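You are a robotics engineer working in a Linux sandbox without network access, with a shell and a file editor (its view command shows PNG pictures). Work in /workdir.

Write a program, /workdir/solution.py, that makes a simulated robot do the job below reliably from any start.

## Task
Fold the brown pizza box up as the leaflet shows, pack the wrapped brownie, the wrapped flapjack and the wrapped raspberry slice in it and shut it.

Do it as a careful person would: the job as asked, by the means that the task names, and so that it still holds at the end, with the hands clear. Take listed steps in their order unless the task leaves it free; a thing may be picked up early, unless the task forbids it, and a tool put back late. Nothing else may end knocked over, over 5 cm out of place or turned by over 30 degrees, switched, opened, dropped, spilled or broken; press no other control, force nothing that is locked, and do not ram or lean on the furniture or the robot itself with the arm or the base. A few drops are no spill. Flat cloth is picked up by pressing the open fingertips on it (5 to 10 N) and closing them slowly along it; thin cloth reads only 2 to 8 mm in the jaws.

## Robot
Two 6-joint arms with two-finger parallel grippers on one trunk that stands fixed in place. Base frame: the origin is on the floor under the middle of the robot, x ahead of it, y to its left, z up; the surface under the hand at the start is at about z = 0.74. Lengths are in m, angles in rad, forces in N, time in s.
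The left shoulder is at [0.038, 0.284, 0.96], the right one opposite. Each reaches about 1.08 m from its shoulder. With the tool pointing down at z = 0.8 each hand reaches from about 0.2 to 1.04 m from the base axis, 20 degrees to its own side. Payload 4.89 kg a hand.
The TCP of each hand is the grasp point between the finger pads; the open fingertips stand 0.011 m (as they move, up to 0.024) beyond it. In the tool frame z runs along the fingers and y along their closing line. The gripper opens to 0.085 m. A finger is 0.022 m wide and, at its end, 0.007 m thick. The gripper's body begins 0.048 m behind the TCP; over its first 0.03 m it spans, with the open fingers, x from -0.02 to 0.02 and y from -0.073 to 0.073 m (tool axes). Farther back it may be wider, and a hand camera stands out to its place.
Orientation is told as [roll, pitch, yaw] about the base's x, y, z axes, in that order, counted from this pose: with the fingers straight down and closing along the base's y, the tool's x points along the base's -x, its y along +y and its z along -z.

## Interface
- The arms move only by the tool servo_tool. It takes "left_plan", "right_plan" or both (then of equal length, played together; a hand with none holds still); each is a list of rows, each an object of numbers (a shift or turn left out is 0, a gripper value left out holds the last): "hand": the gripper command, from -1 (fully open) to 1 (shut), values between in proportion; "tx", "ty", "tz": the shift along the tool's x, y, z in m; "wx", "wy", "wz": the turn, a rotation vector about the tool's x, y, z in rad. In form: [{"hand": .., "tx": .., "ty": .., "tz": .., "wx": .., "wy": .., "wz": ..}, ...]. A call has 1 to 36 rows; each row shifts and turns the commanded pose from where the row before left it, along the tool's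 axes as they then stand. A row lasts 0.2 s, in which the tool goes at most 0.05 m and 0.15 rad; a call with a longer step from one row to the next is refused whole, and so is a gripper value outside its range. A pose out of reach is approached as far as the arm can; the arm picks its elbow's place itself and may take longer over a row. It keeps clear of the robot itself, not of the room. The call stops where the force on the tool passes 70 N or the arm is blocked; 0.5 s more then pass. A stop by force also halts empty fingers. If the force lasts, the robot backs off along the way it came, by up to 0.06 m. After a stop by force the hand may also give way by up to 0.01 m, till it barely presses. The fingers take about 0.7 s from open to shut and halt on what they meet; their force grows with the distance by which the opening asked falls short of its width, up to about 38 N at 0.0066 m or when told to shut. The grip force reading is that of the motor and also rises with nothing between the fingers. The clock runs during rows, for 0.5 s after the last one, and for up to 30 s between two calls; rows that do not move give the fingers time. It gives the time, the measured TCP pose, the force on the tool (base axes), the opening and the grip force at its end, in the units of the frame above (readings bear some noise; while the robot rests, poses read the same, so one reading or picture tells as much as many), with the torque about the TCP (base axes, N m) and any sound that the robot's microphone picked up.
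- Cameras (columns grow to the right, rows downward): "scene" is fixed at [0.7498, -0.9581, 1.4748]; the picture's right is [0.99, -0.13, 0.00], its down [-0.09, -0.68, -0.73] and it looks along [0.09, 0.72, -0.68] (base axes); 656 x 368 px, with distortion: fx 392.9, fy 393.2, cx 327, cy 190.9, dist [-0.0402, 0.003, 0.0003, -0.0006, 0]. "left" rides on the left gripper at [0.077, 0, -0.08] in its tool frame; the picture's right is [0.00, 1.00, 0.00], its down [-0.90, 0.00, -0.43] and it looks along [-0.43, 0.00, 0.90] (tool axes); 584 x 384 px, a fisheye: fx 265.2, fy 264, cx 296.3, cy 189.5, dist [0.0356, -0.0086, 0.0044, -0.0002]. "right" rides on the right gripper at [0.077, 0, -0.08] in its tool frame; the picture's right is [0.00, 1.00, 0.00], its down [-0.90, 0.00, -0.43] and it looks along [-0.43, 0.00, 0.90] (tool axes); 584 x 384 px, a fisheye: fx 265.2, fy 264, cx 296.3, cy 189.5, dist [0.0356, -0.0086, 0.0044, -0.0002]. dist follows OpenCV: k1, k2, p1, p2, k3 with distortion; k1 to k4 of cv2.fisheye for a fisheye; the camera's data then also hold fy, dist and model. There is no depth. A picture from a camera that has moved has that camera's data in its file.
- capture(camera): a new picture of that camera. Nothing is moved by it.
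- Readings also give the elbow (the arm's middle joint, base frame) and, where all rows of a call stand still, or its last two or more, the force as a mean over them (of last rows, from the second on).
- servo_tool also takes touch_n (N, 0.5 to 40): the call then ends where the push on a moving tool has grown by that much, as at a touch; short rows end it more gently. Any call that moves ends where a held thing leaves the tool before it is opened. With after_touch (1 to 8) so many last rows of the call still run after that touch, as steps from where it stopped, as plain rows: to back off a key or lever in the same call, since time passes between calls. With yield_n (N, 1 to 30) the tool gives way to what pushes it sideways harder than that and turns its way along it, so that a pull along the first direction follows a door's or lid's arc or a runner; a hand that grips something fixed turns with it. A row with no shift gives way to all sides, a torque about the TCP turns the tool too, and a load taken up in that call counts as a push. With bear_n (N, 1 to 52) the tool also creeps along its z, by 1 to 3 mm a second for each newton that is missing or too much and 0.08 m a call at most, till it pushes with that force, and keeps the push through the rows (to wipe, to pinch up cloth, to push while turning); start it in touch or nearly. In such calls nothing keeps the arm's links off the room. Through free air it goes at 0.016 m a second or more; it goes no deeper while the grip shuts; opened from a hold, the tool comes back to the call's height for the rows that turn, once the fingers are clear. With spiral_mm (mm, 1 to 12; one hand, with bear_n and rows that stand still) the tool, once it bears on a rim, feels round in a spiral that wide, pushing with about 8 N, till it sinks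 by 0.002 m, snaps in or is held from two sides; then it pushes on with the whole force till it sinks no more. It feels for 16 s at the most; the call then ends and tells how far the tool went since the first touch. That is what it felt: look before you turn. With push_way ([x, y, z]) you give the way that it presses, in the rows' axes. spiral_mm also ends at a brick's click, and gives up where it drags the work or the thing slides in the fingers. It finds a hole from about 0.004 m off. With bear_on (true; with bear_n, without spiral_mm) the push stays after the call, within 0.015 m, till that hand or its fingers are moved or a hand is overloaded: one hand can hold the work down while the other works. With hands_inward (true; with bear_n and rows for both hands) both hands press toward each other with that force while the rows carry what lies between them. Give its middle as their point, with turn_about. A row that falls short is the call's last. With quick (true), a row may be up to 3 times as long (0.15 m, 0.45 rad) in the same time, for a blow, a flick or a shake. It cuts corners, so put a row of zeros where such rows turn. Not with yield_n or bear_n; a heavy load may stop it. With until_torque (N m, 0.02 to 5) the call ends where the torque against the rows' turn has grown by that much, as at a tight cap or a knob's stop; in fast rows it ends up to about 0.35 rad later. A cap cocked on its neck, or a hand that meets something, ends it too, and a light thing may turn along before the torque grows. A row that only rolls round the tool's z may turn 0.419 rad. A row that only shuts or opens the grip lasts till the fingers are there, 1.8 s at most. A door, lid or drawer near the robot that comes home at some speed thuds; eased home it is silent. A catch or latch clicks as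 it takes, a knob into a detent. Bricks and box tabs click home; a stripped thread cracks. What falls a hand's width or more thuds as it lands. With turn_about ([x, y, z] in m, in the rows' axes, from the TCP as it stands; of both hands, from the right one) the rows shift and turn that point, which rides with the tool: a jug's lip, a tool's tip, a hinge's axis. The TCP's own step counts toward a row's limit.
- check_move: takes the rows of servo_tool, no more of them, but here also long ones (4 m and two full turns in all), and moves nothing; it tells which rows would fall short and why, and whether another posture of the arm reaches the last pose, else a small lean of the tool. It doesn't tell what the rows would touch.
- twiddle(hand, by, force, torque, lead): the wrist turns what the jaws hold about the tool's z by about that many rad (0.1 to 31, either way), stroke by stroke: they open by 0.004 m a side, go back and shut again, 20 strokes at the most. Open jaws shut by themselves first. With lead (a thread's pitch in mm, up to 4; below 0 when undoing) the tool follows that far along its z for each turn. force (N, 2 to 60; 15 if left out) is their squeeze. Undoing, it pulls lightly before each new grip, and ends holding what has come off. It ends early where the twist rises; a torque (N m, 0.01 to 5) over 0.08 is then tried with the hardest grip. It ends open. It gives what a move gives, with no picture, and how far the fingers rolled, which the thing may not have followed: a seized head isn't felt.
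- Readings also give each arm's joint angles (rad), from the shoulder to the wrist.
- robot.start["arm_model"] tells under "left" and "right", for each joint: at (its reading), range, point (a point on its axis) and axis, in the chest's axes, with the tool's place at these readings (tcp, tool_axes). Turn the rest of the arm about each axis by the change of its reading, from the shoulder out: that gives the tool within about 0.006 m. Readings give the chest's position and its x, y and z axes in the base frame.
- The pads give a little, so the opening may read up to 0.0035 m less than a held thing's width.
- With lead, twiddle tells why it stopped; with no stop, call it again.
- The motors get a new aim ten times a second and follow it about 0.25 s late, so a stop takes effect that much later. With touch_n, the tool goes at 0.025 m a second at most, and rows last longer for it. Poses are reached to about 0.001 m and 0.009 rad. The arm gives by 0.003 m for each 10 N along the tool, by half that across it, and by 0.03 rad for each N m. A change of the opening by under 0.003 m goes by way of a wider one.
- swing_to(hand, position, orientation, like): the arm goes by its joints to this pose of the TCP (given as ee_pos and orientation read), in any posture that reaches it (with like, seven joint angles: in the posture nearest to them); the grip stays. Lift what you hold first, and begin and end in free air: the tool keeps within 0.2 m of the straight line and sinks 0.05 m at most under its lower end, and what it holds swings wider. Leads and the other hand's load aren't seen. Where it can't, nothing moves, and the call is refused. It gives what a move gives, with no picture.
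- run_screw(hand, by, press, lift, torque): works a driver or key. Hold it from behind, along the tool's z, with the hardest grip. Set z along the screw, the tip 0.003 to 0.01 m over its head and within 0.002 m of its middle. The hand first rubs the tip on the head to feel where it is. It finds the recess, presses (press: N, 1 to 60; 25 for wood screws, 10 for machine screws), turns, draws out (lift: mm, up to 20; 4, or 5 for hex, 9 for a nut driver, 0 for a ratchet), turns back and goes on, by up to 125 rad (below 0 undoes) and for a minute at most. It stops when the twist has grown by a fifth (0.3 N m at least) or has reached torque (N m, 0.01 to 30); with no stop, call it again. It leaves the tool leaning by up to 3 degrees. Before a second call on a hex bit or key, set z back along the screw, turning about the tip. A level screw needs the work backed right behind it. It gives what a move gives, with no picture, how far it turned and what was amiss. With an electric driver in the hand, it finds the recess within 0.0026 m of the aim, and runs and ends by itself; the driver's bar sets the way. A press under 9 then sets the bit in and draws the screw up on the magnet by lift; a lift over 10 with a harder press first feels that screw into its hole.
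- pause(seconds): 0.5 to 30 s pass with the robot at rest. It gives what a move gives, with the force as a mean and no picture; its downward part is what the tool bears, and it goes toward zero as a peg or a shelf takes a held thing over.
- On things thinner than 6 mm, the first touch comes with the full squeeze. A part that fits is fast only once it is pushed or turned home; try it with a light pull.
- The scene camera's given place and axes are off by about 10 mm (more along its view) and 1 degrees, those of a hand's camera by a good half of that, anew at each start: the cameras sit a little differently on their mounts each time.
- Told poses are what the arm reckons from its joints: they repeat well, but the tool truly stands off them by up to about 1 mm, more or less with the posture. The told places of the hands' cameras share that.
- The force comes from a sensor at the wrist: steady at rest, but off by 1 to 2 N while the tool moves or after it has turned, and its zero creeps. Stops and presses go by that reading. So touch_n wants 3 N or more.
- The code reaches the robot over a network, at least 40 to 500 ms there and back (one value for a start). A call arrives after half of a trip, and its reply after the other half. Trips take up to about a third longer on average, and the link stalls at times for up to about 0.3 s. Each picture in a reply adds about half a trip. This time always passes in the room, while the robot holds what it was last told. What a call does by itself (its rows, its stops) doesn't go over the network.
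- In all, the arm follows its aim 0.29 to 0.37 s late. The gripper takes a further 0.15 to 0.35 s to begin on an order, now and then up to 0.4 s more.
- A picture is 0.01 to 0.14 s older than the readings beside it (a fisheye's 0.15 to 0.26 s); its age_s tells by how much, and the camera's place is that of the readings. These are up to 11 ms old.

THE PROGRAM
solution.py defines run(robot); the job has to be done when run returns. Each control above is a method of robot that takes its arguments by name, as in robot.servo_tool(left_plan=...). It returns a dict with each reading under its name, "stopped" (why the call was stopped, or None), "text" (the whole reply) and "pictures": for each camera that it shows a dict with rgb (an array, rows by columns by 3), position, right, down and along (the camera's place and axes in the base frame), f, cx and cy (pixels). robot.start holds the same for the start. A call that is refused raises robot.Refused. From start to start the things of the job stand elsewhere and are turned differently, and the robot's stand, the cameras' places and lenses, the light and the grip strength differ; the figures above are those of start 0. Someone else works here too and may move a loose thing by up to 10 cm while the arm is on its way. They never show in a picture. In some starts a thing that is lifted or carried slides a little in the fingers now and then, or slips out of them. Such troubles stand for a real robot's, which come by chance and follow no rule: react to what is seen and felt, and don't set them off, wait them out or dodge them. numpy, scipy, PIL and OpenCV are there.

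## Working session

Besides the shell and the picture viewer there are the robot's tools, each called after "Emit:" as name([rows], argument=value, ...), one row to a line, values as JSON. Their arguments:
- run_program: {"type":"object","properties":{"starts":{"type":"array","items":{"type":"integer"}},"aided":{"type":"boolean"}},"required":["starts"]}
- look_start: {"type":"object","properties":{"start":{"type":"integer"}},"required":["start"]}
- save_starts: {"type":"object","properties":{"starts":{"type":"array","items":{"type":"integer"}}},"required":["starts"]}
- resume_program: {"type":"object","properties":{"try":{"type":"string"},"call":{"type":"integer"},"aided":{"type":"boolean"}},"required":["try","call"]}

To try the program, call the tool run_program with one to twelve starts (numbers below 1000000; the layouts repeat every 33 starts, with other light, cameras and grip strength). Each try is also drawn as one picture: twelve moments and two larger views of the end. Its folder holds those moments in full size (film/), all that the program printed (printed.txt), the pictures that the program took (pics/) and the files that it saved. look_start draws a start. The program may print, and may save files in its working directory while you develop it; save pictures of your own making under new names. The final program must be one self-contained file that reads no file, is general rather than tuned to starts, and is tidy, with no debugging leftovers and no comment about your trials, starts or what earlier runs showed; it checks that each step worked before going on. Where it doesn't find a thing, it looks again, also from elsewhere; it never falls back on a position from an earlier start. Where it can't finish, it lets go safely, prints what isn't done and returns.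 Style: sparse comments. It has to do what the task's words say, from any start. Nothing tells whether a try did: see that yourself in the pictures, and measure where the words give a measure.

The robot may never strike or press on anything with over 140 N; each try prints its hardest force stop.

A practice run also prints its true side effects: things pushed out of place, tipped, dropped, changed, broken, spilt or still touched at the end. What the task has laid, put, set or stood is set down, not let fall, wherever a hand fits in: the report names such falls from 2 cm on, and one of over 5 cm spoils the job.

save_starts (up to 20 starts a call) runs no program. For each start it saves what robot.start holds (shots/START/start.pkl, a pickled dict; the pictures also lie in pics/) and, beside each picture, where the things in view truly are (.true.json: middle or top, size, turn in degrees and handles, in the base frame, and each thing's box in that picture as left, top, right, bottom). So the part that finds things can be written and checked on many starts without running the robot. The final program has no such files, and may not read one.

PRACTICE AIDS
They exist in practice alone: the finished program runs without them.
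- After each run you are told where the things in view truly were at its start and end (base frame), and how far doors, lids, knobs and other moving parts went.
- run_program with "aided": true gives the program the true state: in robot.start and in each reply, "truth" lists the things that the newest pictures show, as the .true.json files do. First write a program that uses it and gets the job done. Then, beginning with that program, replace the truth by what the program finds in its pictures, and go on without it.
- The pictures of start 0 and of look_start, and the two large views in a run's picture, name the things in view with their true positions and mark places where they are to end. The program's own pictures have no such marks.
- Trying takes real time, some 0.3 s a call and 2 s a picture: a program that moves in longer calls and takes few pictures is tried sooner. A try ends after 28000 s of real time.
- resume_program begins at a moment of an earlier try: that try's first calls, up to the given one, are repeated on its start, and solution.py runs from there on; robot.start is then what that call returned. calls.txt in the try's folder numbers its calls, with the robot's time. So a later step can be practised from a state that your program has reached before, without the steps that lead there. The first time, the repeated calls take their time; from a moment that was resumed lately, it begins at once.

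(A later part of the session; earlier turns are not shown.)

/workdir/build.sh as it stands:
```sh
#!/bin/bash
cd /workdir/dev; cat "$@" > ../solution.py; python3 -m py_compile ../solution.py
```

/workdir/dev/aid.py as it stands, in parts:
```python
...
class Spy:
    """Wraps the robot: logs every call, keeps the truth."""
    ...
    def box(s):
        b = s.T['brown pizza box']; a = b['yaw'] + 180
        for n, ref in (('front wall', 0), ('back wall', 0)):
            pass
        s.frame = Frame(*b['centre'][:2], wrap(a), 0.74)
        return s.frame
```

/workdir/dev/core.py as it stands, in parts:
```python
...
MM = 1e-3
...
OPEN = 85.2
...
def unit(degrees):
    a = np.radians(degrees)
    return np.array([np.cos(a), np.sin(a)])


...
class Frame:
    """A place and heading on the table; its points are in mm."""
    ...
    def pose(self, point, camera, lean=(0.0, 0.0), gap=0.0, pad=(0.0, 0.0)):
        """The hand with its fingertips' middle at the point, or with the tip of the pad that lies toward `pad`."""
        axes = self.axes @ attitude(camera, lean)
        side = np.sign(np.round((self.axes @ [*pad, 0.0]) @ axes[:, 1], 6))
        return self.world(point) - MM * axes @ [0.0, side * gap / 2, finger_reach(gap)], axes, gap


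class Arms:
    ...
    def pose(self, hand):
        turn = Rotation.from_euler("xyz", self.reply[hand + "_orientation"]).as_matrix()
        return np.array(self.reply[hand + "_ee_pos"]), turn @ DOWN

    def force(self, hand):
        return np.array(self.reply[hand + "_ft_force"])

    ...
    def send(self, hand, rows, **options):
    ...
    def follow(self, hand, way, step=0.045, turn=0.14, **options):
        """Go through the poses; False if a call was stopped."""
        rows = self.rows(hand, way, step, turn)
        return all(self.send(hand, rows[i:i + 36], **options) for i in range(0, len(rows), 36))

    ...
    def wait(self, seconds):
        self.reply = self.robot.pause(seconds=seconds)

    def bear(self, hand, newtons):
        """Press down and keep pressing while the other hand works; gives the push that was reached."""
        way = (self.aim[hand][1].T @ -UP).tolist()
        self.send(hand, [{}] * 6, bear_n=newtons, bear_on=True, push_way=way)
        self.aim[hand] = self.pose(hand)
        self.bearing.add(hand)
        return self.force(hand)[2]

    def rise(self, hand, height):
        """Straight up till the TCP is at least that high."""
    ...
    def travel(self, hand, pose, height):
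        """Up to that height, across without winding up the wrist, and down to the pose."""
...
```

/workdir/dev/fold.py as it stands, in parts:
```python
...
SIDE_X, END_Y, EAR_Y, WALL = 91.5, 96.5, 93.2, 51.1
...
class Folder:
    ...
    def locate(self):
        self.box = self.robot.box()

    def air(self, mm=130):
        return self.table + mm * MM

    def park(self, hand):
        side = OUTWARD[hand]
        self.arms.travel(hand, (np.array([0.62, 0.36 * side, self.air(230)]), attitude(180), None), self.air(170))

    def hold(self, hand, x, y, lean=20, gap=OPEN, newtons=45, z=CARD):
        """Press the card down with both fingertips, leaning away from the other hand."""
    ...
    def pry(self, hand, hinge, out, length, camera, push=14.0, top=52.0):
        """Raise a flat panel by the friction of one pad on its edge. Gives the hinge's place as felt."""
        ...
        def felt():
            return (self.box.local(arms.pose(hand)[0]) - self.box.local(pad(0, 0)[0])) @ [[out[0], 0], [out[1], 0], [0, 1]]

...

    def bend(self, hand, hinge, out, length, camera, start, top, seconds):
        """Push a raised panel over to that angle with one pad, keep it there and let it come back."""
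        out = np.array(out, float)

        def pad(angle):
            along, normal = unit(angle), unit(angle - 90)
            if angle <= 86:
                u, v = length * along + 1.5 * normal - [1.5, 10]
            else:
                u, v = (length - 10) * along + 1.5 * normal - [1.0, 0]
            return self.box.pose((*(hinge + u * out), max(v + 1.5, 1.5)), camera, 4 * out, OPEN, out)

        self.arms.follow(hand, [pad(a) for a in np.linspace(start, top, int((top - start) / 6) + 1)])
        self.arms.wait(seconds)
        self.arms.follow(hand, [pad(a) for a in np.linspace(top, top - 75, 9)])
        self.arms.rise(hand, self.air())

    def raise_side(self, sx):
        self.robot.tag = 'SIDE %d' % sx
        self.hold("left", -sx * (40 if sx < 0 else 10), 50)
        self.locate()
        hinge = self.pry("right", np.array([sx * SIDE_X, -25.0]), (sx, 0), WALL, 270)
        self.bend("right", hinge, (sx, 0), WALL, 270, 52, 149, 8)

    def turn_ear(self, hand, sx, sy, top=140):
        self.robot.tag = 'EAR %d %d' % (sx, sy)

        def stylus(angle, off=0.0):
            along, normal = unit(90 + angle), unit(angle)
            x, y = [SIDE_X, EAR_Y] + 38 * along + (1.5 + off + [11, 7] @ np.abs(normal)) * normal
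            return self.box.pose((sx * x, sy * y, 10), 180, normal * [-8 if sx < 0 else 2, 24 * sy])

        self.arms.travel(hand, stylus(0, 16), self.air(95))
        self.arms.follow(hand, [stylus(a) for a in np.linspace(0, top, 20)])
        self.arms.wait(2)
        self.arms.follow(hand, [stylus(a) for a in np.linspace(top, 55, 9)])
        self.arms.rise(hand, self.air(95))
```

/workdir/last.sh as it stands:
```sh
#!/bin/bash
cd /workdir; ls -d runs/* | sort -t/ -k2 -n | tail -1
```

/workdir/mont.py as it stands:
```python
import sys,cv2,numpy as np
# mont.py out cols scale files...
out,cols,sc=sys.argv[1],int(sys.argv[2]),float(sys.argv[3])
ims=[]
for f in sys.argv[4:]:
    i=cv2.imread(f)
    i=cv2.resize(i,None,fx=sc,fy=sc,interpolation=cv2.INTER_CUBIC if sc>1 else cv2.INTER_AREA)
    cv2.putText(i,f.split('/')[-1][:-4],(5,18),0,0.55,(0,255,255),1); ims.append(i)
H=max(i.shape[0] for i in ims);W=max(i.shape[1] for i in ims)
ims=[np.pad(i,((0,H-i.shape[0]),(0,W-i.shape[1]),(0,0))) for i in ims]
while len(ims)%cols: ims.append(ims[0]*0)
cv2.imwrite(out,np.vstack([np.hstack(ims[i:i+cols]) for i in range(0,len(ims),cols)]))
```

View /workdir/tmp/m.png

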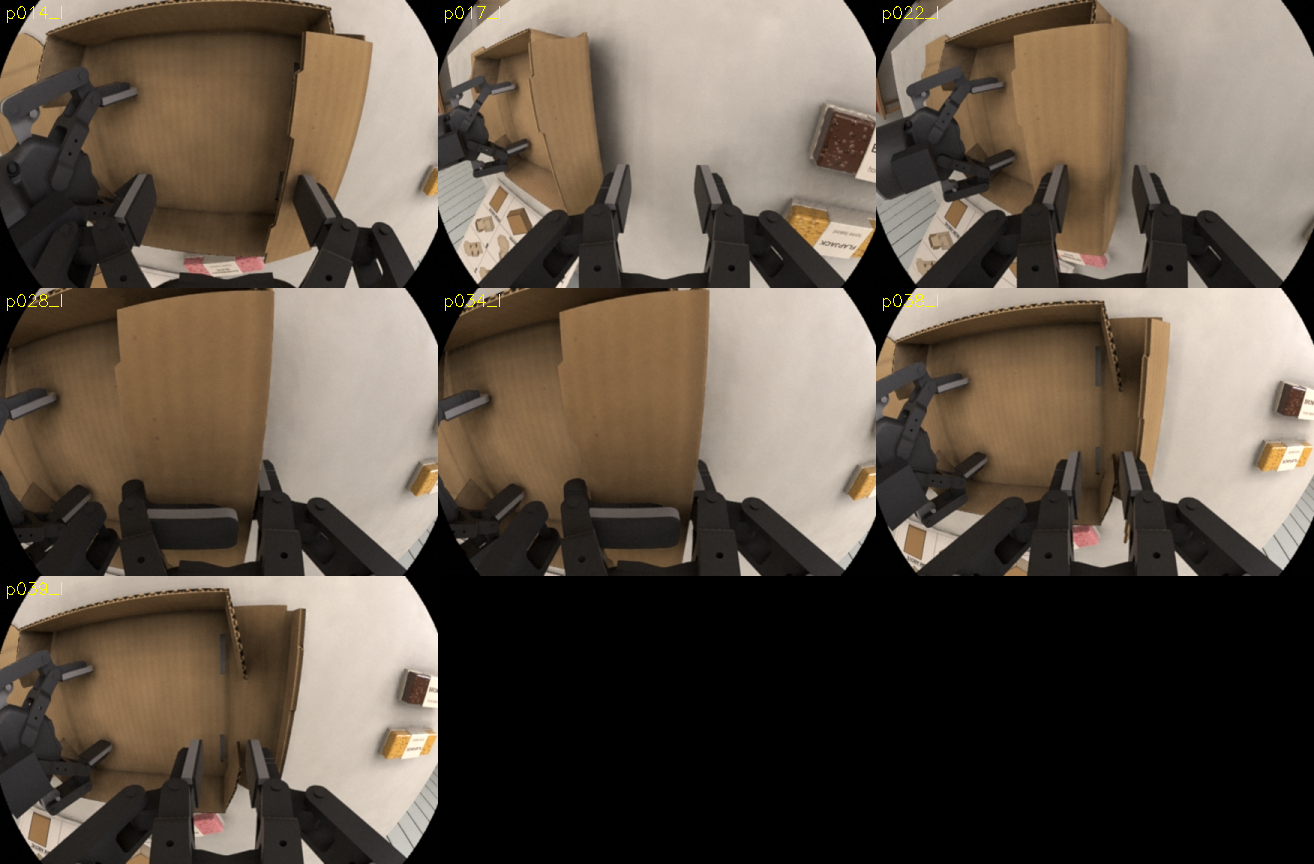

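```bash
cd /workdir
python3 - <<'EOF'
s=open('/workdir/dev/fold.py').read()
i=s.index('    def pry'); j=s.index('    def bend')
s=s[:i]+'''    def pry(self, hand, hinge, out, length, camera, push=16.0, top=52.0):
        """Raise a flat panel by the friction of one pad on its edge. Gives the hinge's place as felt."""
        arms, out = self.arms, np.array(out, float)

        def pad(along, z):
            return self.box.pose((*(hinge + along * out), z), camera, 4.5 * out, OPEN, out)

        def pushed():
            return (arms.force(hand) - zero) @ self.box.axes[:, :2] @ out

        arms.travel(hand, pad(length + 7, 10), self.air(95))
        arms.follow(hand, [pad(length + 7, 3)])
        zero = arms.force(hand)
        at = length - 5.0
        arms.follow(hand, [pad(length + 5, -1.8), pad(at, -1.8)], step=0.006)
        for _ in range(5):
            if pushed() > push - 2.5:
                break
            at -= np.clip((push - pushed()) / 2.0, 1.0, 5.0)
            arms.follow(hand, [pad(at, -1.8)])
        else:
            return None
        middle = (arms.pose(hand)[0] - pad(length, 0)[0]) @ self.box.axes[:, :2] @ out / MM
        arc = [(at - middle) * unit(a) * [1, 0.92] for a in np.linspace(0, top, 11)[1:]]
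        arms.follow(hand, [pad(middle + u, v) for u, v in arc])
        return hinge + (middle + 0.5) * out

'''+s[j:]
s=s.replace("WALL, 270, 52, 149, 8)","WALL, 270, 58, 160, 8)")
open('/workdir/dev/fold.py','w').write(s)
EOF
cat > dev/t4.py <<'EOF'

def run(robot):
    robot = Spy(robot); f = Folder(robot); A = f.arms
    A.gap['left'] = 62; f.locate()
    A.travel('right', f.box.pose((0, -60, 12), 180, gap=OPEN), f.air())
    A.follow('right', [f.box.pose((0, -60, 3), 180, gap=OPEN)])
    A.bear('right', 20)
    goal = Frame(0.745, -0.06, 0, 0.74)
    A.follow('right', [goal.pose((0, -60, 3), 180, gap=OPEN)], step=0.005, bear_n=20)
    A.bearing.add('right')
    f.park('right'); f.locate()
    f.raise_side(-1); f.park('right'); f.raise_side(1)
    f.park('right')
    f.hold('left', 0, 45); f.locate()
    f.turn_ear('right', -1, -1); f.turn_ear('right', 1, -1)
    f.park('left'); f.locate()
    f.hold('right', 0, -50); f.locate()
    f.turn_ear('left', -1, 1, 148); f.turn_ear('left', 1, 1, 148)
    f.locate(); robot.tag = 'PRY'
    f.pry('left', np.array([0, 151.0]), (0, 1), 51.0, 180)
    f.locate(); B = f.box
    def outer(y, z, lean, gap=42):
        return B.pose((0, y, z), 180, (0, lean), gap, (0, 1))
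    A.follow('left', [outer(*p, 4, OPEN) for p in [(172, 38), (160, 38), (150, 44), (140, 51), (120, 62), (98, 68), (80, 66)]], step=0.006)
    for p in [(66, 63), (62, 54), (62, 46), (64, 40), (68, 34)]: A.follow('left', [outer(*p, 4, OPEN)], step=0.006)
    robot.capture(camera='left')
    A.wait(2)
    A.follow('left', [outer(*p, 4, OPEN) for p in [(66, 63), (110, 85), (150, 105)]])
    robot.capture(camera='left')
EOF
./build.sh core.py aid.py fold.py t4.py
```

```text
(no output)
```

Emit:
resume_program(try="016_start22", call=15, aided=true)

```text
start 22: the program ran to its end; ended at 252 s after 96 calls; force stops 1, the hardest at 76 N; side effects: bake box is still touched; picture: runs/022_start22/film.png
truly, at the start (base frame, m): brown pizza box middle [0.745, -0.111, 0.741], turned -179.0 degrees; wrapped brownie middle [0.742, 0.171, 0.751], turned -93.0 degrees; brown pizza box inside top [0.745, -0.113, 0.743], turned -179.0 degrees; wrapped flapjack middle [0.827, 0.169, 0.751], turned 63.0 degrees; wrapped raspberry slice middle [0.949, -0.035, 0.751], turned -70.0 degrees; brown pizza box right back ear middle [0.631, -0.236, 0.741], turned to 0.0 degrees (shut 90.0, open 0.0); brown pizza box back wall middle [0.748, -0.233, 0.741], turned to -0.0 degrees (shut 90.0, open 0.0); brown pizza box right lid wing middle [0.644, -0.356, 0.741], turned to 0.0 degrees (shut 90.0, open 0.0); brown pizza box right side middle [0.628, -0.114, 0.741], turned to 0.0 degrees (shut 90.0, open 0.0); brown pizza box inner wall middle [0.741, 0.068, 0.741], turned to 0.0 degrees (shut 90.0, open 0.0); brown pizza box lid middle [0.751, -0.35, 0.741], turned to 0.0 degrees (shut 90.0, open 0.0); brown pizza box right front ear middle [0.625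, 0.009, 0.741], turned to -0.0 degrees (shut 90.0, open 0.0); brown pizza box wall top middle [0.742, 0.04, 0.741], turned to -0.0 degrees (shut 90.0, open 0.0); brown pizza box front wall middle [0.742, 0.011, 0.741], turned to -0.0 degrees (shut 90.0, open 0.0); brown pizza box left back ear middle [0.865, -0.23, 0.741], turned to 0.0 degrees (shut 90.0, open 0.0); brown pizza box left lid wing middle [0.858, -0.351, 0.741], turned to 0.0 degrees (shut 90.0, open 0.0)
truly, at the end (base frame, m): brown pizza box middle [0.758, -0.116, 0.741], turned 177.0 degrees; wrapped brownie middle [0.72, 0.289, 0.751], turned 90.0 degrees; brown pizza box inside top [0.758, -0.117, 0.743], turned 177.0 degrees; wrapped flapjack middle [0.8, 0.29, 0.751], turned -90.0 degrees; wrapped raspberry slice middle [0.949, -0.035, 0.751], turned -70.0 degrees; brown pizza box back wall middle [0.752, -0.238, 0.741], turned to 0.0 degrees (shut 90.0, open 0.0); brown pizza box left side middle [0.867, -0.122, 0.761], turned to 48.0 degrees (shut 90.0, open 0.0); brown pizza box right side middle [0.647, -0.11, 0.757], turned to 37.8 degrees (shut 90.0, open 0.0); brown pizza box front wall middle [0.765, 0.006, 0.742], turned to 0.6 degrees (shut 90.0, open 0.0); brown pizza box wall top middle [0.766, 0.035, 0.742], turned to -0.3 degrees (shut 90.0, open 0.0); brown pizza box left back ear middle [0.841, -0.221, 0.779], turned to 75.8 degrees (shut 90.0, open 0.0); brown pizza box inner wall middle [0.768, 0.064, 0.742], turned to -0.2 degrees (shut 90.0, open 0.0); brown pizza box right back ear middle [0.658, -0.211, 0.779], turned to 75.1 degrees (shut 90.0, open 0.0); brown pizza box left front ear middle [0.875, 0.001, 0.759], turned to -4.5 degrees (shut 90.0, open 0.0); brown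 pizza box right front ear middle [0.652, 0.013, 0.756], turned to -3.0 degrees (shut 90.0, open 0.0); brown pizza box lid middle [0.745, -0.355, 0.741], turned to -0.0 degrees (shut 90.0, open 0.0)
truly, parts that move: brown pizza box right back ear turns from 90 (shut) to 0 (open) degrees: 0 at the start, -44.9 to 134.8 on the way, 75.1 at the end; brown pizza box back wall turns from 90 (shut) to 0 (open) degrees: -0 at the start, -0 to 0.3 on the way, 0 at the end; brown pizza box right lid wing turns from 90 (shut) to 0 (open) degrees: 0 at the start, 0 to 0.1 on the way, 0.1 at the end; brown pizza box right side turns from 90 (shut) to 0 (open) degrees: 0 at the start, 0 to 150.9 on the way, 37.8 at the end; brown pizza box inner wall turns from 90 (shut) to 0 (open) degrees: 0 at the start, -0.2 to 0.1 on the way, -0.2 at the end; brown pizza box lid turns from 90 (shut) to 0 (open) degrees: 0 at the start, -0.3 to 0 on the way, -0 at the end; brown pizza box right front ear turns from 90 (shut) to 0 (open) degrees: -0 at the start, -44.9 to -0 on the way, -3 at the end; brown pizza box wall top turns from 90 (shut) to 0 (open) degrees: -0 at the start, -0.3 to 0.2 on the way, -0.3 at the end
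```

```bash
cd /workdir && cat $(./last.sh)/log.txt | cut -c1-200; python3 mont.py tmp/m.png 2 1 $(./last.sh)/p*.png
```

```text
#1 43s R(0.1,-60.0,12.4) F(0,-0,0) w85
#2 44s R(-0.2,-59.9,3.5) F(0,0,0) w85
#3 46s R(-0.1,-60.1,2.4) F(-5,-0,21) w86
#4 49s R(2.1,-13.1,1.5) F(0,-9,20) w87 box=(748,-76,741)-180/t0 RBE=1
#5 50s R(1.5,-12.2,16.7) F(2,-1,-4) w85 box=(747,-75,741)-179/t0 stopped in row 3 (right hand): the held thing left the tool; the commanded pose is now the measured one
#6 52s R(-0.6,-12.2,161.6) F(0,-0,-1) w85
#7 53s R(-0.6,-11.9,161.6) F(1,-0,-0) w85
#8 56s R(-129.9,-247.1,218.3) F(1,-0,-0) w85
#9 57s R(-129.0,-247.3,219.0) F(-0,0,-0) w85
#10 61s SIDE -1 L(39.5,49.4,18.3) F(1,-3,1) w85
#11 62s L(39.6,49.3,7.7) F(0,-3,1) w85
#12 64s L(40.4,49.1,5.3) F(-10,-0,45) w86 box=(748,-75,741)-180/t0
#13 69s R(-105.6,-24.7,14.4) F(2,4,-3) w85
#14 70s R(-107.2,-24.7,12.7) F(2,5,-3) w85
#15 71s R(-107.0,-25.2,5.9) F(2,5,-3) w85
#16 72s R(-99.0,-24.4,2.9) F(-10,4,4) w86
#17 73s R(-98.4,-24.6,2.7) F(-12,4,4) w86 box=(748,-75,741)-179/t0
#18 76s R(-80.8,-25.6,37.7) F(-13,0,4) w86 box=(751,-75,741)-179/t0 RS=44
#19 81s R(-10.8,-24.7,26.9) F(-7,3,13) w86 box=(752,-75,741)-179/t0 RS=145 RBE=-22 RFE=-22
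#20 89s RS=151 RBE=-45 RFE=-45
#21 92s R(-51.8,-24.7,45.2) F(2,5,-3) w85 RS=89 RBE=-22 RFE=-22
#22 93s R(-52.0,-25.3,119.3) F(2,5,-3) w85
#23 97s R(-129.1,-285.4,218.2) F(0,0,-1) w85
#24 98s R(-127.6,-285.0,219.1) F(0,-0,-0) w85
#25 100s SIDE 1 L(37.1,50.6,95.4) F(1,-2,0) w85
#26 101s L(37.2,50.3,95.7) F(1,-3,0) w85
#27 103s L(-9.5,49.8,18.6) F(1,-2,1) w85
#28 104s L(-9.5,50.3,7.2) F(1,-3,1) w85
#29 106s L(-8.6,50.1,5.4) F(-10,0,43) w86
#30 110s R(108.4,-24.8,14.9) F(3,5,-2) w85
#31 111s R(107.1,-24.9,12.8) F(2,5,-2) w85
#32 112s R(106.3,-24.9,5.4) F(3,5,-3) w85
#33 114s R(99.3,-24.8,3.3) F(16,6,-2) w86
#34 115s R(98.8,-25.5,3.1) F(18,6,-2) w86 box=(752,-76,741)-179/t0
#35 117s R(80.9,-26.1,40.5) F(14,4,3) w86 box=(751,-76,741)-179/t0 LS=49
#36 122s R(13.2,-25.1,28.7) F(8,3,11) w86 LS=144 LFE=-18 LBE=-18
#37 130s box=(752,-76,741)-179/t0 LS=149 LFE=-36 LBE=-36
#38 133s R(52.2,-25.4,44.7) F(2,5,-3) w85 LS=88 LBE=-17 LFE=-17
#39 134s R(52.5,-25.1,118.8) F(2,5,-3) w85
#40 138s R(-137.5,-283.3,217.3) F(1,0,-0) w85
#41 139s R(-137.3,-282.0,218.9) F(0,-0,-0) w85
#42 141s L(-13.3,50.6,96.1) F(1,-3,0) w85
#43 142s L(-13.1,50.6,96.3) F(1,-3,1) w85
#44 144s L(0.3,45.0,18.7) F(0,-2,1) w85
#45 145s L(0.6,45.0,7.6) F(1,-2,1) w85
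#46 147s L(1.1,44.7,5.5) F(-7,-1,43) w86
#47 149s EAR -1 -1 R(-119.9,-129.8,10.8) F(-1,0,-0) w0 RBE=-14 RS=78
#48 150s R(-119.1,-131.4,10.5) F(-1,1,0) w0 RBE=-13
#49 155s R(-55.9,-73.8,10.6) F(1,0,1) w0 RBE=135 RS=85
#50 158s
#51 161s R(-67.9,-126.4,10.6) F(-1,1,0) w0 RBE=76
#52 162s R(-68.3,-126.5,72.8) F(-1,2,-0) w0
#53 164s EAR 1 -1 R(120.5,-130.7,11.2) F(0,-0,-0) w0
#54 165s R(119.7,-131.4,9.4) F(0,0,-0) w0
#55 170s R(56.3,-74.4,10.6) F(-1,0,0) w0 box=(753,-76,741)-179/t0 LBE=136 LS=86
#56 173s
#57 176s R(67.6,-127.0,10.3) F(-1,1,0) w0 LBE=77 LS=84
#58 177s R(67.8,-126.9,72.0) F(-1,2,0) w0
#59 179s L(-0.3,46.4,137.1) F(1,-3,0) w85
#60 180s L(-0.2,46.4,137.0) F(1,-3,1) w85
#61 184s L(-123.8,438.0,218.7) F(0,-0,1) w85
#62 189s R(0.1,-50.4,18.3) F(1,7,-2) w85
#63 190s R(-0.3,-50.3,7.3) F(0,6,-2) w85
#64 192s R(0.3,-50.1,5.7) F(-11,6,44) w86
#65 195s EAR -1 1 L(-121.6,131.3,23.1) F(-1,1,-1) w0 box=(759,-79,741)179/t0 RFE=-2 LBE=76 RS=24 FW=1 stops so far: 1, the hardest at 76 N stopped in row 11 (left hand): the force on the tool passed i
#66 196s L(-122.8,131.9,39.4) F(1,0,1) w0 box=(759,-78,741)179/t0 RFE=-4 RS=44 stops so far: 1, the hardest at 76 N
#67 198s L(-120.0,131.2,10.5) F(-1,0,3) w0 box=(760,-79,741)178/t0 RFE=-1 RS=9 stops so far: 1, the hardest at 76 N
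#68 203s L(-59.0,69.1,10.2) F(-1,-1,0) w0 RFE=-3 RS=36 LFE=-16 stops so far: 1, the hardest at 76 N
#69 205s stops so far: 1, the hardest at 76 N
#70 208s L(-68.0,126.8,10.2) F(-1,-1,1) w0 stops so far: 1, the hardest at 76 N
#71 209s L(-68.0,126.9,72.1) F(-0,-1,1) w0 stops so far: 1, the hardest at 76 N
#72 212s EAR 1 1 L(120.3,132.2,10.5) F(-1,1,2) w0 box=(761,-79,741)177/t0 LFE=-1 FW=0 RS=37 LS=21 stops so far: 1, the hardest at 76 N
#73 213s L(120.3,132.1,10.3) F(0,2,4) w0 LS=20 stops so far: 1, the hardest at 76 N
#74 218s L(58.9,68.9,9.1) F(-0,-1,1) w0 LFE=-4 LS=46 stops so far: 1, the hardest at 76 N
#75 220s stops so far: 1, the hardest at 76 N
#76 223s L(68.1,126.3,9.1) F(-1,-1,1) w0 stops so far: 1, the hardest at 76 N
#77 224s L(68.5,126.1,71.8) F(-1,-1,0) w0 stops so far: 1, the hardest at 76 N
#78 226s PRY L(-0.1,166.6,12.3) F(0,-1,1) w85 stops so far: 1, the hardest at 76 N
#79 227s L(-0.2,166.6,12.5) F(0,-1,1) w85 stops so far: 1, the hardest at 76 N
#80 228s L(0.5,166.6,6.0) F(0,-1,0) w85 stops so far: 1, the hardest at 76 N
#81 230s L(0.2,157.7,2.9) F(1,9,4) w86 box=(760,-82,741)178/t0 LS=47 stops so far: 1, the hardest at 76 N
#82 230s L(0.5,154.8,3.0) F(1,9,6) w86 box=(760,-84,741)177/t0 stops so far: 1, the hardest at 76 N
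#83 232s L(0.9,152.0,2.8) F(-1,10,6) w86 box=(760,-87,741)177/t0 stops so far: 1, the hardest at 76 N
#84 232s L(0.9,148.7,2.9) F(-1,9,6) w86 box=(760,-90,741)177/t0 RBE=75 stops so far: 1, the hardest at 76 N
#85 234s L(0.8,146.8,2.9) F(1,10,5) w86 box=(760,-93,741)177/t0 stops so far: 1, the hardest at 76 N
#86 235s L(1.2,143.6,2.8) F(1,10,6) w86 box=(760,-96,741)177/t0 stops so far: 1, the hardest at 76 N
#87 241s L(1.9,41.7,69.9) F(-1,14,4) w84 box=(758,-118,741)177/t0 FW=1 LS=48 RS=38 stops so far: 1, the hardest at 76 N
#88 243s L(3.4,31.3,68.8) F(-3,26,8) w83 box=(759,-122,741)177/t0 stops so far: 1, the hardest at 76 N
#89 244s L(4.2,27.4,66.4) F(-5,31,18) w84 stops so far: 1, the hardest at 76 N
#90 245s L(5.2,27.0,64.7) F(-6,32,27) w85 stops so far: 1, the hardest at 76 N
#91 246s L(5.9,27.3,63.7) F(-7,30,33) w85 stops so far: 1, the hardest at 76 N
#92 248s L(6.5,29.5,61.9) F(-6,26,40) w86 stops so far: 1, the hardest at 76 N
#93 0s p093_l
#94 250s stops so far: 1, the hardest at 76 N
#95 252s L(0.3,107.6,107.5) F(0,-0,0) w85 box=(758,-116,741)177/t0 stops so far: 1, the hardest at 76 N
#96 0s p096_l
```

```bash
cd /workdir
sed -i 's/WALL, 270, 58, 160, 8)/WALL, 270, 58, 148, 8)/' dev/fold.py
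cat > dev/t3.py <<'EOF'

def run(robot):
    robot = Spy(robot); f = Folder(robot); A = f.arms
    A.gap['left'] = 42; A.bearing.add('right'); A.send('left', [{}]); f.locate(); B = f.box
    def inner(y, z, lean, gap=42):
        return B.pose((0, y + 7, z), 180, (0, lean), gap, (0, -1))
    def wall(angle, s, gap):
        y, z = [END_Y, 1.5] + s * unit(angle) + 1.5 * unit(angle - 90)
        return B.pose((0, y, z), 180, (0, 90 - angle), gap, (0, 1))
    for p in [(146, 60, 22), (119, 66, 20), (95, 68, 18), (78, 65, 15)]: A.follow('left', [inner(*p)], step=0.01)
    for p in [(76, 50, 42), (78, 44, 42), (80, 38, 42), (80, 32, 42), (80, 26, 42)]: A.follow('left', [wall(*p)], step=0.006)
    robot.capture(camera='left')
    for p in [(80, 17, 36), (82, 10, 28), (85, 7, 20), (88, 5, 14), (90, 5, 9), (90, 5, 3)]: A.follow('left', [wall(*p)] * 3, step=0.006)
    robot.capture(camera='left')
    A.follow('left', [B.pose((0, 93, 7), 180, gap=25)] * 3)
    A.rise('left', f.air()); robot.capture(camera='left')
EOF
./build.sh core.py aid.py fold.py t3.py; grep -n capture runs/021_start22/calls.txt | head
```

```text
20:20 50.3 s capture
112:112 252.9 s capture
115:115 256.4 s capture
120:120 262.6 s capture
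126:126 271.6 s capture
132:132 284.4 s capture
136:136 288.7 s capture
137:137 289.0 s capture
```

Emit:
resume_program(try="021_start22", call=114, aided=true)

```text
start 22: the program ran to its end; ended at 286 s after 22 calls; force stops 0; side effects: bake box is still touched; picture: runs/023_start22/film.png
truly, at the start (base frame, m): brown pizza box middle [0.745, -0.111, 0.741], turned -179.0 degrees; wrapped brownie middle [0.742, 0.171, 0.751], turned -93.0 degrees; brown pizza box inside top [0.745, -0.113, 0.743], turned -179.0 degrees; wrapped flapjack middle [0.827, 0.169, 0.751], turned 63.0 degrees; wrapped raspberry slice middle [0.949, -0.035, 0.751], turned -70.0 degrees; brown pizza box right back ear middle [0.631, -0.236, 0.741], turned to 0.0 degrees (shut 90.0, open 0.0); brown pizza box back wall middle [0.748, -0.233, 0.741], turned to -0.0 degrees (shut 90.0, open 0.0); brown pizza box right lid wing middle [0.644, -0.356, 0.741], turned to 0.0 degrees (shut 90.0, open 0.0); brown pizza box right side middle [0.628, -0.114, 0.741], turned to 0.0 degrees (shut 90.0, open 0.0); brown pizza box inner wall middle [0.741, 0.068, 0.741], turned to 0.0 degrees (shut 90.0, open 0.0); brown pizza box lid middle [0.751, -0.35, 0.741], turned to 0.0 degrees (shut 90.0, open 0.0); brown pizza box right front ear middle [0.625, 0.009, 0.741], turned to -0.0 degrees (shut 90.0, open 0.0); brown pizza box wall top middle [0.742, 0.04, 0.741], turned to -0.0 degrees (shut 90.0, open 0.0); brown pizza box front wall middle [0.742, 0.011, 0.741], turned to -0.0 degrees (shut 90.0, open 0.0); brown pizza box left back ear middle [0.865, -0.23, 0.741], turned to 0.0 degrees (shut 90.0, open 0.0); brown pizza box left lid wing middle [0.858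, -0.351, 0.741], turned to 0.0 degrees (shut 90.0, open 0.0)
truly, at the end (base frame, m): brown pizza box middle [0.759, -0.073, 0.741], turned -179.0 degrees; wrapped brownie middle [0.72, 0.289, 0.751], turned 90.0 degrees; brown pizza box inside top [0.759, -0.074, 0.743], turned -179.0 degrees; wrapped flapjack middle [0.8, 0.29, 0.751], turned -90.0 degrees; wrapped raspberry slice middle [0.949, -0.035, 0.751], turned -70.0 degrees; brown pizza box inner wall middle [0.757, 0.054, 0.809], turned to 57.7 degrees (shut 90.0, open 0.0); brown pizza box back wall middle [0.76, -0.195, 0.742], turned to 0.5 degrees (shut 90.0, open 0.0); brown pizza box left back ear middle [0.829, -0.174, 0.771], turned to 70.8 degrees (shut 90.0, open 0.0); brown pizza box right back ear middle [0.691, -0.176, 0.771], turned to 71.8 degrees (shut 90.0, open 0.0); brown pizza box wall top middle [0.757, 0.06, 0.783], turned to 3.3 degrees (shut 90.0, open 0.0); brown pizza box left side middle [0.854, -0.071, 0.767], turned to 81.1 degrees (shut 90.0, open 0.0); brown pizza box right side middle [0.663, -0.074, 0.767], turned to 81.1 degrees (shut 90.0, open 0.0); brown pizza box front wall middle [0.757, 0.041, 0.761], turned to 48.5 degrees (shut 90.0, open 0.0); brown pizza box right front ear middle [0.69, 0.025, 0.771], turned to 79.4 degrees (shut 90.0, open 0.0); brown pizza box left front ear middle [0.824, 0.027, 0.771], turned to 79.4 degrees (shut 90.0, open 0.0); brown pizza box lid middle [0.762, -0.312, 0.742], turned to -0.6 degrees (shut 90.0, open 0.0)
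truly, parts that move: brown pizza box right back ear turns from 90 (shut) to 0 (open) degrees: 0 at the start, 0 to 71.8 on the way, 71.8 at the end; brown pizza box back wall turns from 90 (shut) to 0 (open) degrees: -0 at the start, -0 to 0.5 on the way, 0.5 at the end; brown pizza box right lid wing turns from 90 (shut) to 0 (open) degrees: 0 at the start, 0 to 0 on the way, 0 at the end; brown pizza box right side turns from 90 (shut) to 0 (open) degrees: 0 at the start, 0 to 81.1 on the way, 81.1 at the end; brown pizza box inner wall turns from 90 (shut) to 0 (open) degrees: 0 at the start, 0 to 99.7 on the way, 57.7 at the end; brown pizza box lid turns from 90 (shut) to 0 (open) degrees: 0 at the start, -0.6 to 0 on the way, -0.6 at the end; brown pizza box right front ear turns from 90 (shut) to 0 (open) degrees: -0 at the start, -0 to 96.2 on the way, 79.4 at the end; brown pizza box wall top turns from 90 (shut) to 0 (open) degrees: -0 at the start, -0 to 15.6 on the way, 3.3 at the end
```

```bash
cd /workdir && cat $(./last.sh)/log.txt | cut -c1-200; python3 mont.py tmp/m.png 3 0.75 $(./last.sh)/p*.png
```

```text
#1 257s L(755.0,138.8,786.6) F(-0,-1,1) w41
#2 259s L(0.3,172.1,52.6) F(-0,0,1) w41 IW=52 WT=4 FW=36
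#3 260s L(0.1,145.6,59.5) F(0,1,2) w41 IW=65 WT=6 FW=50 RFE=76 LFE=76 LS=76
#4 262s L(0.4,122.5,62.6) F(0,1,2) w41 IW=70 WT=8 FW=66 RFE=82 LFE=82 RS=75
#5 263s L(0.5,104.9,60.9) F(-1,1,3) w41 WT=9 IW=75 FW=77 RFE=86 LFE=86
#6 264s L(0.3,89.7,57.4) F(0,0,6) w42 FW=88 RFE=96 LFE=95 RS=76
#7 266s L(0.4,84.9,54.4) F(-3,-2,11) w43 box=(758,-72,741)-179/t0 IW=79 FW=85 RFE=92 LFE=90 LS=77
#8 267s L(1.3,84.4,50.7) F(-1,1,16) w44 IW=84 WT=7 RFE=91 RS=77
#9 269s L(1.8,83.9,42.5) F(-0,2,11) w44 IW=83 FW=86 LFE=92 RFE=94
#10 270s L(1.5,82.6,33.9) F(1,2,7) w45 box=(758,-73,741)-179/t0 WT=8 IW=73 FW=91 LFE=93 RFE=93 LS=78 RS=78
#11 0s p011_l IW=72
#12 273s L(1.8,86.1,27.3) F(-1,6,14) w40 box=(759,-73,741)-179/t0 WT=9 IW=81 LFE=92
#13 275s L(2.0,88.0,25.3) F(-2,7,23) w37 WT=6 IW=90 FW=90 LFE=90 RFE=91 LS=79 RS=79
#14 277s L(2.1,89.4,21.3) F(-2,4,21) w35 WT=8 IW=98 RFE=90 LS=80 RS=80
#15 278s L(2.4,89.8,20.2) F(-1,1,23) w35 WT=10 IW=99 LS=81 RS=81
#16 280s L(2.6,91.7,20.1) F(1,-1,23) w35 WT=12 FW=89
#17 281s L(2.5,91.8,20.4) F(1,0,4) w35 LFE=89 RFE=89 stopped in row 3 (left hand): the held thing left the tool; the commanded pose is now the measured one
#18 0s p018_l
#19 283s L(2.4,91.9,20.1) F(0,-2,24) w35 IW=100
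#20 284s L(0.5,94.7,59.9) F(-0,-0,1) w35 IW=58 WT=3 FW=48 RFE=79 LFE=79 LID=-1 stopped in row 3 (left hand): the held thing left the tool; the commanded pose is now the measured one
#21 285s L(0.0,93.6,106.6) F(0,-0,0) w35
#22 0s p022_l
```

View /workdir/tmp/m.png

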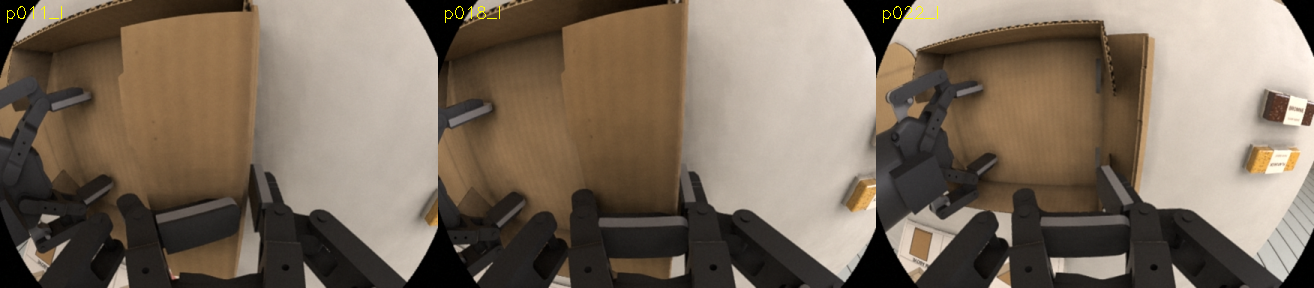

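```bash
cd /workdir && cat > dev/t5.py <<'EOF'

def run(robot):
    robot = Spy(robot); f = Folder(robot); A = f.arms
    A.bearing.add('left'); f.locate()
    hinge = f.pry("right", np.array([-SIDE_X, -25.0]), (-1, 0), WALL, 270)
    out = np.array([-1.0, 0]); length = WALL
    def pad(angle):
        along, normal = unit(angle), unit(angle - 90)
        if angle <= 86:
            u, v = length * along + 1.5 * normal - [1.5, 10]
        else:
            u, v = (length - 10) * along + 1.5 * normal - [1.0, 0]
        return f.box.pose((*(hinge + u * out), max(v + 1.5, 1.5)), 270, 4 * out, OPEN, out)
    A.follow('right', [pad(a) for a in np.linspace(58, 75, 4)])
    for hold in (5, 10, 30, 60):
        A.follow('right', [pad(a) for a in np.linspace(75, 146, 12)])
        robot.tag = 'hold %d' % hold
        for k in range(max(1, hold // 30)): A.wait(min(hold, 30))
        A.follow('right', [pad(a) for a in np.linspace(146, 75, 9)])
        A.wait(3)
    A.wait(10); A.wait(30); A.wait(30)
EOF
./build.sh core.py aid.py fold.py t5.py
```

```text
(no output)
```

Emit:
resume_program(try="022_start22", call=27, aided=true)

```text
start 22: the program ran to its end; ended at 296 s after 27 calls; force stops 0; side effects: bake box is still touched; picture: runs/024_start22/film.png
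truly, at the start (base frame, m): brown pizza box middle [0.745, -0.111, 0.741], turned -179.0 degrees; wrapped brownie middle [0.742, 0.171, 0.751], turned -93.0 degrees; brown pizza box inside top [0.745, -0.113, 0.743], turned -179.0 degrees; wrapped flapjack middle [0.827, 0.169, 0.751], turned 63.0 degrees; wrapped raspberry slice middle [0.949, -0.035, 0.751], turned -70.0 degrees; brown pizza box right back ear middle [0.631, -0.236, 0.741], turned to 0.0 degrees (shut 90.0, open 0.0); brown pizza box back wall middle [0.748, -0.233, 0.741], turned to -0.0 degrees (shut 90.0, open 0.0); brown pizza box right lid wing middle [0.644, -0.356, 0.741], turned to 0.0 degrees (shut 90.0, open 0.0); brown pizza box right side middle [0.628, -0.114, 0.741], turned to 0.0 degrees (shut 90.0, open 0.0); brown pizza box inner wall middle [0.741, 0.068, 0.741], turned to 0.0 degrees (shut 90.0, open 0.0); brown pizza box lid middle [0.751, -0.35, 0.741], turned to 0.0 degrees (shut 90.0, open 0.0); brown pizza box right front ear middle [0.625, 0.009, 0.741], turned to -0.0 degrees (shut 90.0, open 0.0); brown pizza box wall top middle [0.742, 0.04, 0.741], turned to -0.0 degrees (shut 90.0, open 0.0); brown pizza box front wall middle [0.742, 0.011, 0.741], turned to -0.0 degrees (shut 90.0, open 0.0); brown pizza box left back ear middle [0.865, -0.23, 0.741], turned to 0.0 degrees (shut 90.0, open 0.0); brown pizza box left lid wing middle [0.858, -0.351, 0.741], turned to 0.0 degrees (shut 90.0, open 0.0)
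truly, at the end (base frame, m): brown pizza box middle [0.753, -0.075, 0.741], turned -179.0 degrees; wrapped brownie middle [0.72, 0.289, 0.751], turned 90.0 degrees; brown pizza box inside top [0.753, -0.077, 0.743], turned -179.0 degrees; wrapped flapjack middle [0.8, 0.29, 0.751], turned -90.0 degrees; wrapped raspberry slice middle [0.949, -0.035, 0.751], turned -70.0 degrees; brown pizza box right side middle [0.659, -0.077, 0.767], turned to 83.7 degrees (shut 90.0, open 0.0); brown pizza box front wall middle [0.751, 0.047, 0.742], turned to 0.1 degrees (shut 90.0, open 0.0); brown pizza box left side middle [0.87, -0.074, 0.742], turned to 0.3 degrees (shut 90.0, open 0.0); brown pizza box wall top middle [0.751, 0.076, 0.742], turned to -0.0 degrees (shut 90.0, open 0.0); brown pizza box right back ear middle [0.66, -0.198, 0.767], turned to -0.7 degrees (shut 90.0, open 0.0); brown pizza box left front ear middle [0.868, 0.049, 0.742], turned to 0.0 degrees (shut 90.0, open 0.0); brown pizza box back wall middle [0.755, -0.198, 0.741], turned to 0.0 degrees (shut 90.0, open 0.0); brown pizza box inner wall middle [0.751, 0.104, 0.742], turned to -0.0 degrees (shut 90.0, open 0.0); brown pizza box right front ear middle [0.657, 0.046, 0.767], turned to -0.7 degrees (shut 90.0, open 0.0); brown pizza box left back ear middle [0.872, -0.196, 0.742], turned to 0.3 degrees (shut 90.0, open 0.0); brown pizza box right lid wing middle [0.649, -0.32, 0.742], turned to 0.0 degrees (shut 90.0, open 0.0)
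truly, parts that move: brown pizza box right back ear turns from 90 (shut) to 0 (open) degrees: 0 at the start, -12.4 to 0.8 on the way, -0.7 at the end; brown pizza box back wall turns from 90 (shut) to 0 (open) degrees: -0 at the start, -0 to 0.2 on the way, 0 at the end; brown pizza box right lid wing turns from 90 (shut) to 0 (open) degrees: 0 at the start, 0 to 0.1 on the way, 0 at the end; brown pizza box right side turns from 90 (shut) to 0 (open) degrees: 0 at the start, 0 to 140.6 on the way, 83.7 at the end; brown pizza box inner wall turns from 90 (shut) to 0 (open) degrees: 0 at the start, 0 to 0 on the way, -0 at the end; brown pizza box lid turns from 90 (shut) to 0 (open) degrees: 0 at the start, -0.2 to 0 on the way, -0 at the end; brown pizza box right front ear turns from 90 (shut) to 0 (open) degrees: -0 at the start, -12.4 to -0 on the way, -0.7 at the end; brown pizza box wall top turns from 90 (shut) to 0 (open) degrees: -0 at the start, -0 to -0 on the way, -0 at the end
```

```bash
cd /workdir && cat $(./last.sh)/log.txt | cut -c1-200
```

```text
#1 69s R(-105.0,-24.5,13.9) F(2,5,-3) w85
#2 70s R(-107.2,-24.7,13.2) F(2,5,-2) w85
#3 71s R(-106.6,-24.1,5.9) F(2,5,-3) w85
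#4 72s R(-99.0,-24.1,2.6) F(-11,5,4) w86 box=(748,-75,741)-179/t0
#5 73s R(-98.1,-24.5,2.4) F(-12,4,4) w86 box=(749,-75,741)-179/t0
#6 76s R(-80.0,-25.4,38.3) F(-13,2,5) w86 box=(751,-75,741)-179/t0 RS=45
#7 78s R(-62.8,-24.8,48.4) F(-8,2,11) w86 RS=70
#8 81s R(-14.0,-24.5,31.4) F(-3,7,5) w86 RS=138 RBE=-6 RFE=-6
#9 86s hold 5 box=(752,-75,741)-179/t0 RS=140 RBE=-10 RFE=-10
#10 89s R(-59.7,-24.6,43.0) F(2,5,-3) w85 RS=81 RBE=-1 RFE=-1
#11 93s
#12 96s R(-13.5,-24.7,30.6) F(-4,4,5) w86 RS=140 RBE=-8 RFE=-8
#13 107s hold 10 RS=141 RBE=-12 RFE=-12
#14 109s R(-60.0,-25.1,42.7) F(3,5,-3) w85 RS=84 RBE=-1 RFE=-1
#15 113s
#16 116s R(-13.4,-24.9,30.7) F(-3,5,5) w86 RS=139 RBE=-8 RFE=-8
#17 147s hold 30 RS=140 RBE=-12 RFE=-12
#18 150s R(-59.4,-24.6,43.1) F(2,5,-3) w85 RS=84 RBE=-1 RFE=-1
#19 153s
#20 156s R(-13.4,-24.7,30.8) F(-4,5,4) w86 RS=139 RBE=-8 RFE=-8
#21 187s hold 60 box=(753,-75,741)-179/t0 RS=140 RBE=-11 RFE=-11
#22 218s
#23 220s R(-59.2,-25.1,43.0) F(2,5,-3) w85 RS=84 RBE=-1 RFE=-1
#24 224s
#25 235s
#26 266s
#27 296s
```

```bash
cd /workdir
python3 - <<'EOF'
s=open('/workdir/dev/fold.py').read()
s=s.replace("WALL, 270, 58, 148, 8)","WALL, 270, 58, 150, 12)")
s=s.replace("top=140):","top=158):").replace("self.arms.wait(2)","self.arms.wait(6)").replace("np.linspace(top, 55, 9)","np.linspace(top, 72, 9)").replace("stylus(0, 16)","stylus(0, 20)")
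s+='''
    def nudge_side(self, hand, sx, y):
        self.robot.tag = 'NUDGE %d' % sx
        pose = lambda x: self.box.pose((sx * (x + 11), y, 38), 180)
        self.arms.travel(hand, pose(SIDE_X + 24), self.air(95))
        self.arms.follow(hand, [pose(SIDE_X - 1.5)] * 3 + [pose(SIDE_X + 14)], step=0.008)
        self.arms.rise(hand, self.air(95))
'''
open('/workdir/dev/fold.py','w').write(s)
EOF
cat > dev/t4.py <<'EOF'

def run(robot):
    robot = Spy(robot); f = Folder(robot); A = f.arms
    A.gap['left'] = OPEN; A.bearing.add('left'); f.locate()
    hinge = f.pry("right", np.array([-SIDE_X, -25.0]), (-1, 0), WALL, 270)
    f.bend("right", hinge, (-1, 0), WALL, 270, 58, 150, 12)
    f.park('right'); f.raise_side(1)
    f.park('right')
    f.hold('left', 0, 45); f.locate()
    f.turn_ear('right', -1, -1); f.turn_ear('right', 1, -1)
    f.park('left'); f.locate()
    f.hold('right', 0, -50); f.locate()
    f.turn_ear('left', -1, 1); f.turn_ear('left', 1, 1)
    f.nudge_side('left', 1, 60); f.nudge_side('left', -1, 60)
    f.locate(); robot.tag = 'PRY'
    f.pry('left', np.array([0, 151.0]), (0, 1), 51.0, 180)
    f.locate(); B = f.box
    def outer(y, z, lean, gap=42):
        return B.pose((0, y, z), 180, (0, lean), gap, (0, 1))
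    def inner(y, z, lean, gap=42):
        return B.pose((0, y + 7, z), 180, (0, lean), gap, (0, -1))
    def wall(angle, s, gap):
        y, z = [END_Y, 1.5] + s * unit(angle) + 1.5 * unit(angle - 90)
        return B.pose((0, y, z), 180, (0, 90 - angle), gap, (0, 1))
    A.follow('left', [outer(*p, 4, OPEN) for p in [(172, 36), (160, 38), (150, 44), (140, 51), (120, 62), (98, 68), (80, 66)]], step=0.006)
    A.wait(2)
    A.follow('left', [outer(*p, 4, OPEN) for p in [(110, 85), (150, 105)]])
    A.follow('left', [inner(185, 110, 22), inner(185, 56, 22)])
    robot.tag = 'ROLL'
    A.follow('left', [inner(*p) for p in [(146, 60, 22), (119, 66, 20), (95, 68, 18), (78, 65, 15)]], step=0.008)
    for p in [(76, 50, 42), (78, 44, 42), (80, 38, 42), (80, 32, 42), (80, 26, 42)]: A.follow('left', [wall(*p)], step=0.006)
    robot.capture(camera='left')
    for p in [(80, 17, 36), (82, 10, 28), (85, 7, 20), (88, 5, 14), (90, 5, 9), (90, 5, 3)]: A.follow('left', [wall(*p)] * 3, step=0.006)
    robot.capture(camera='left')
    A.follow('left', [B.pose((0, 93, 7), 180, gap=25)] * 3)
    A.rise('left', f.air()); robot.capture(camera='left')
EOF
./build.sh core.py aid.py fold.py t4.py
```

```text
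(no output)
```

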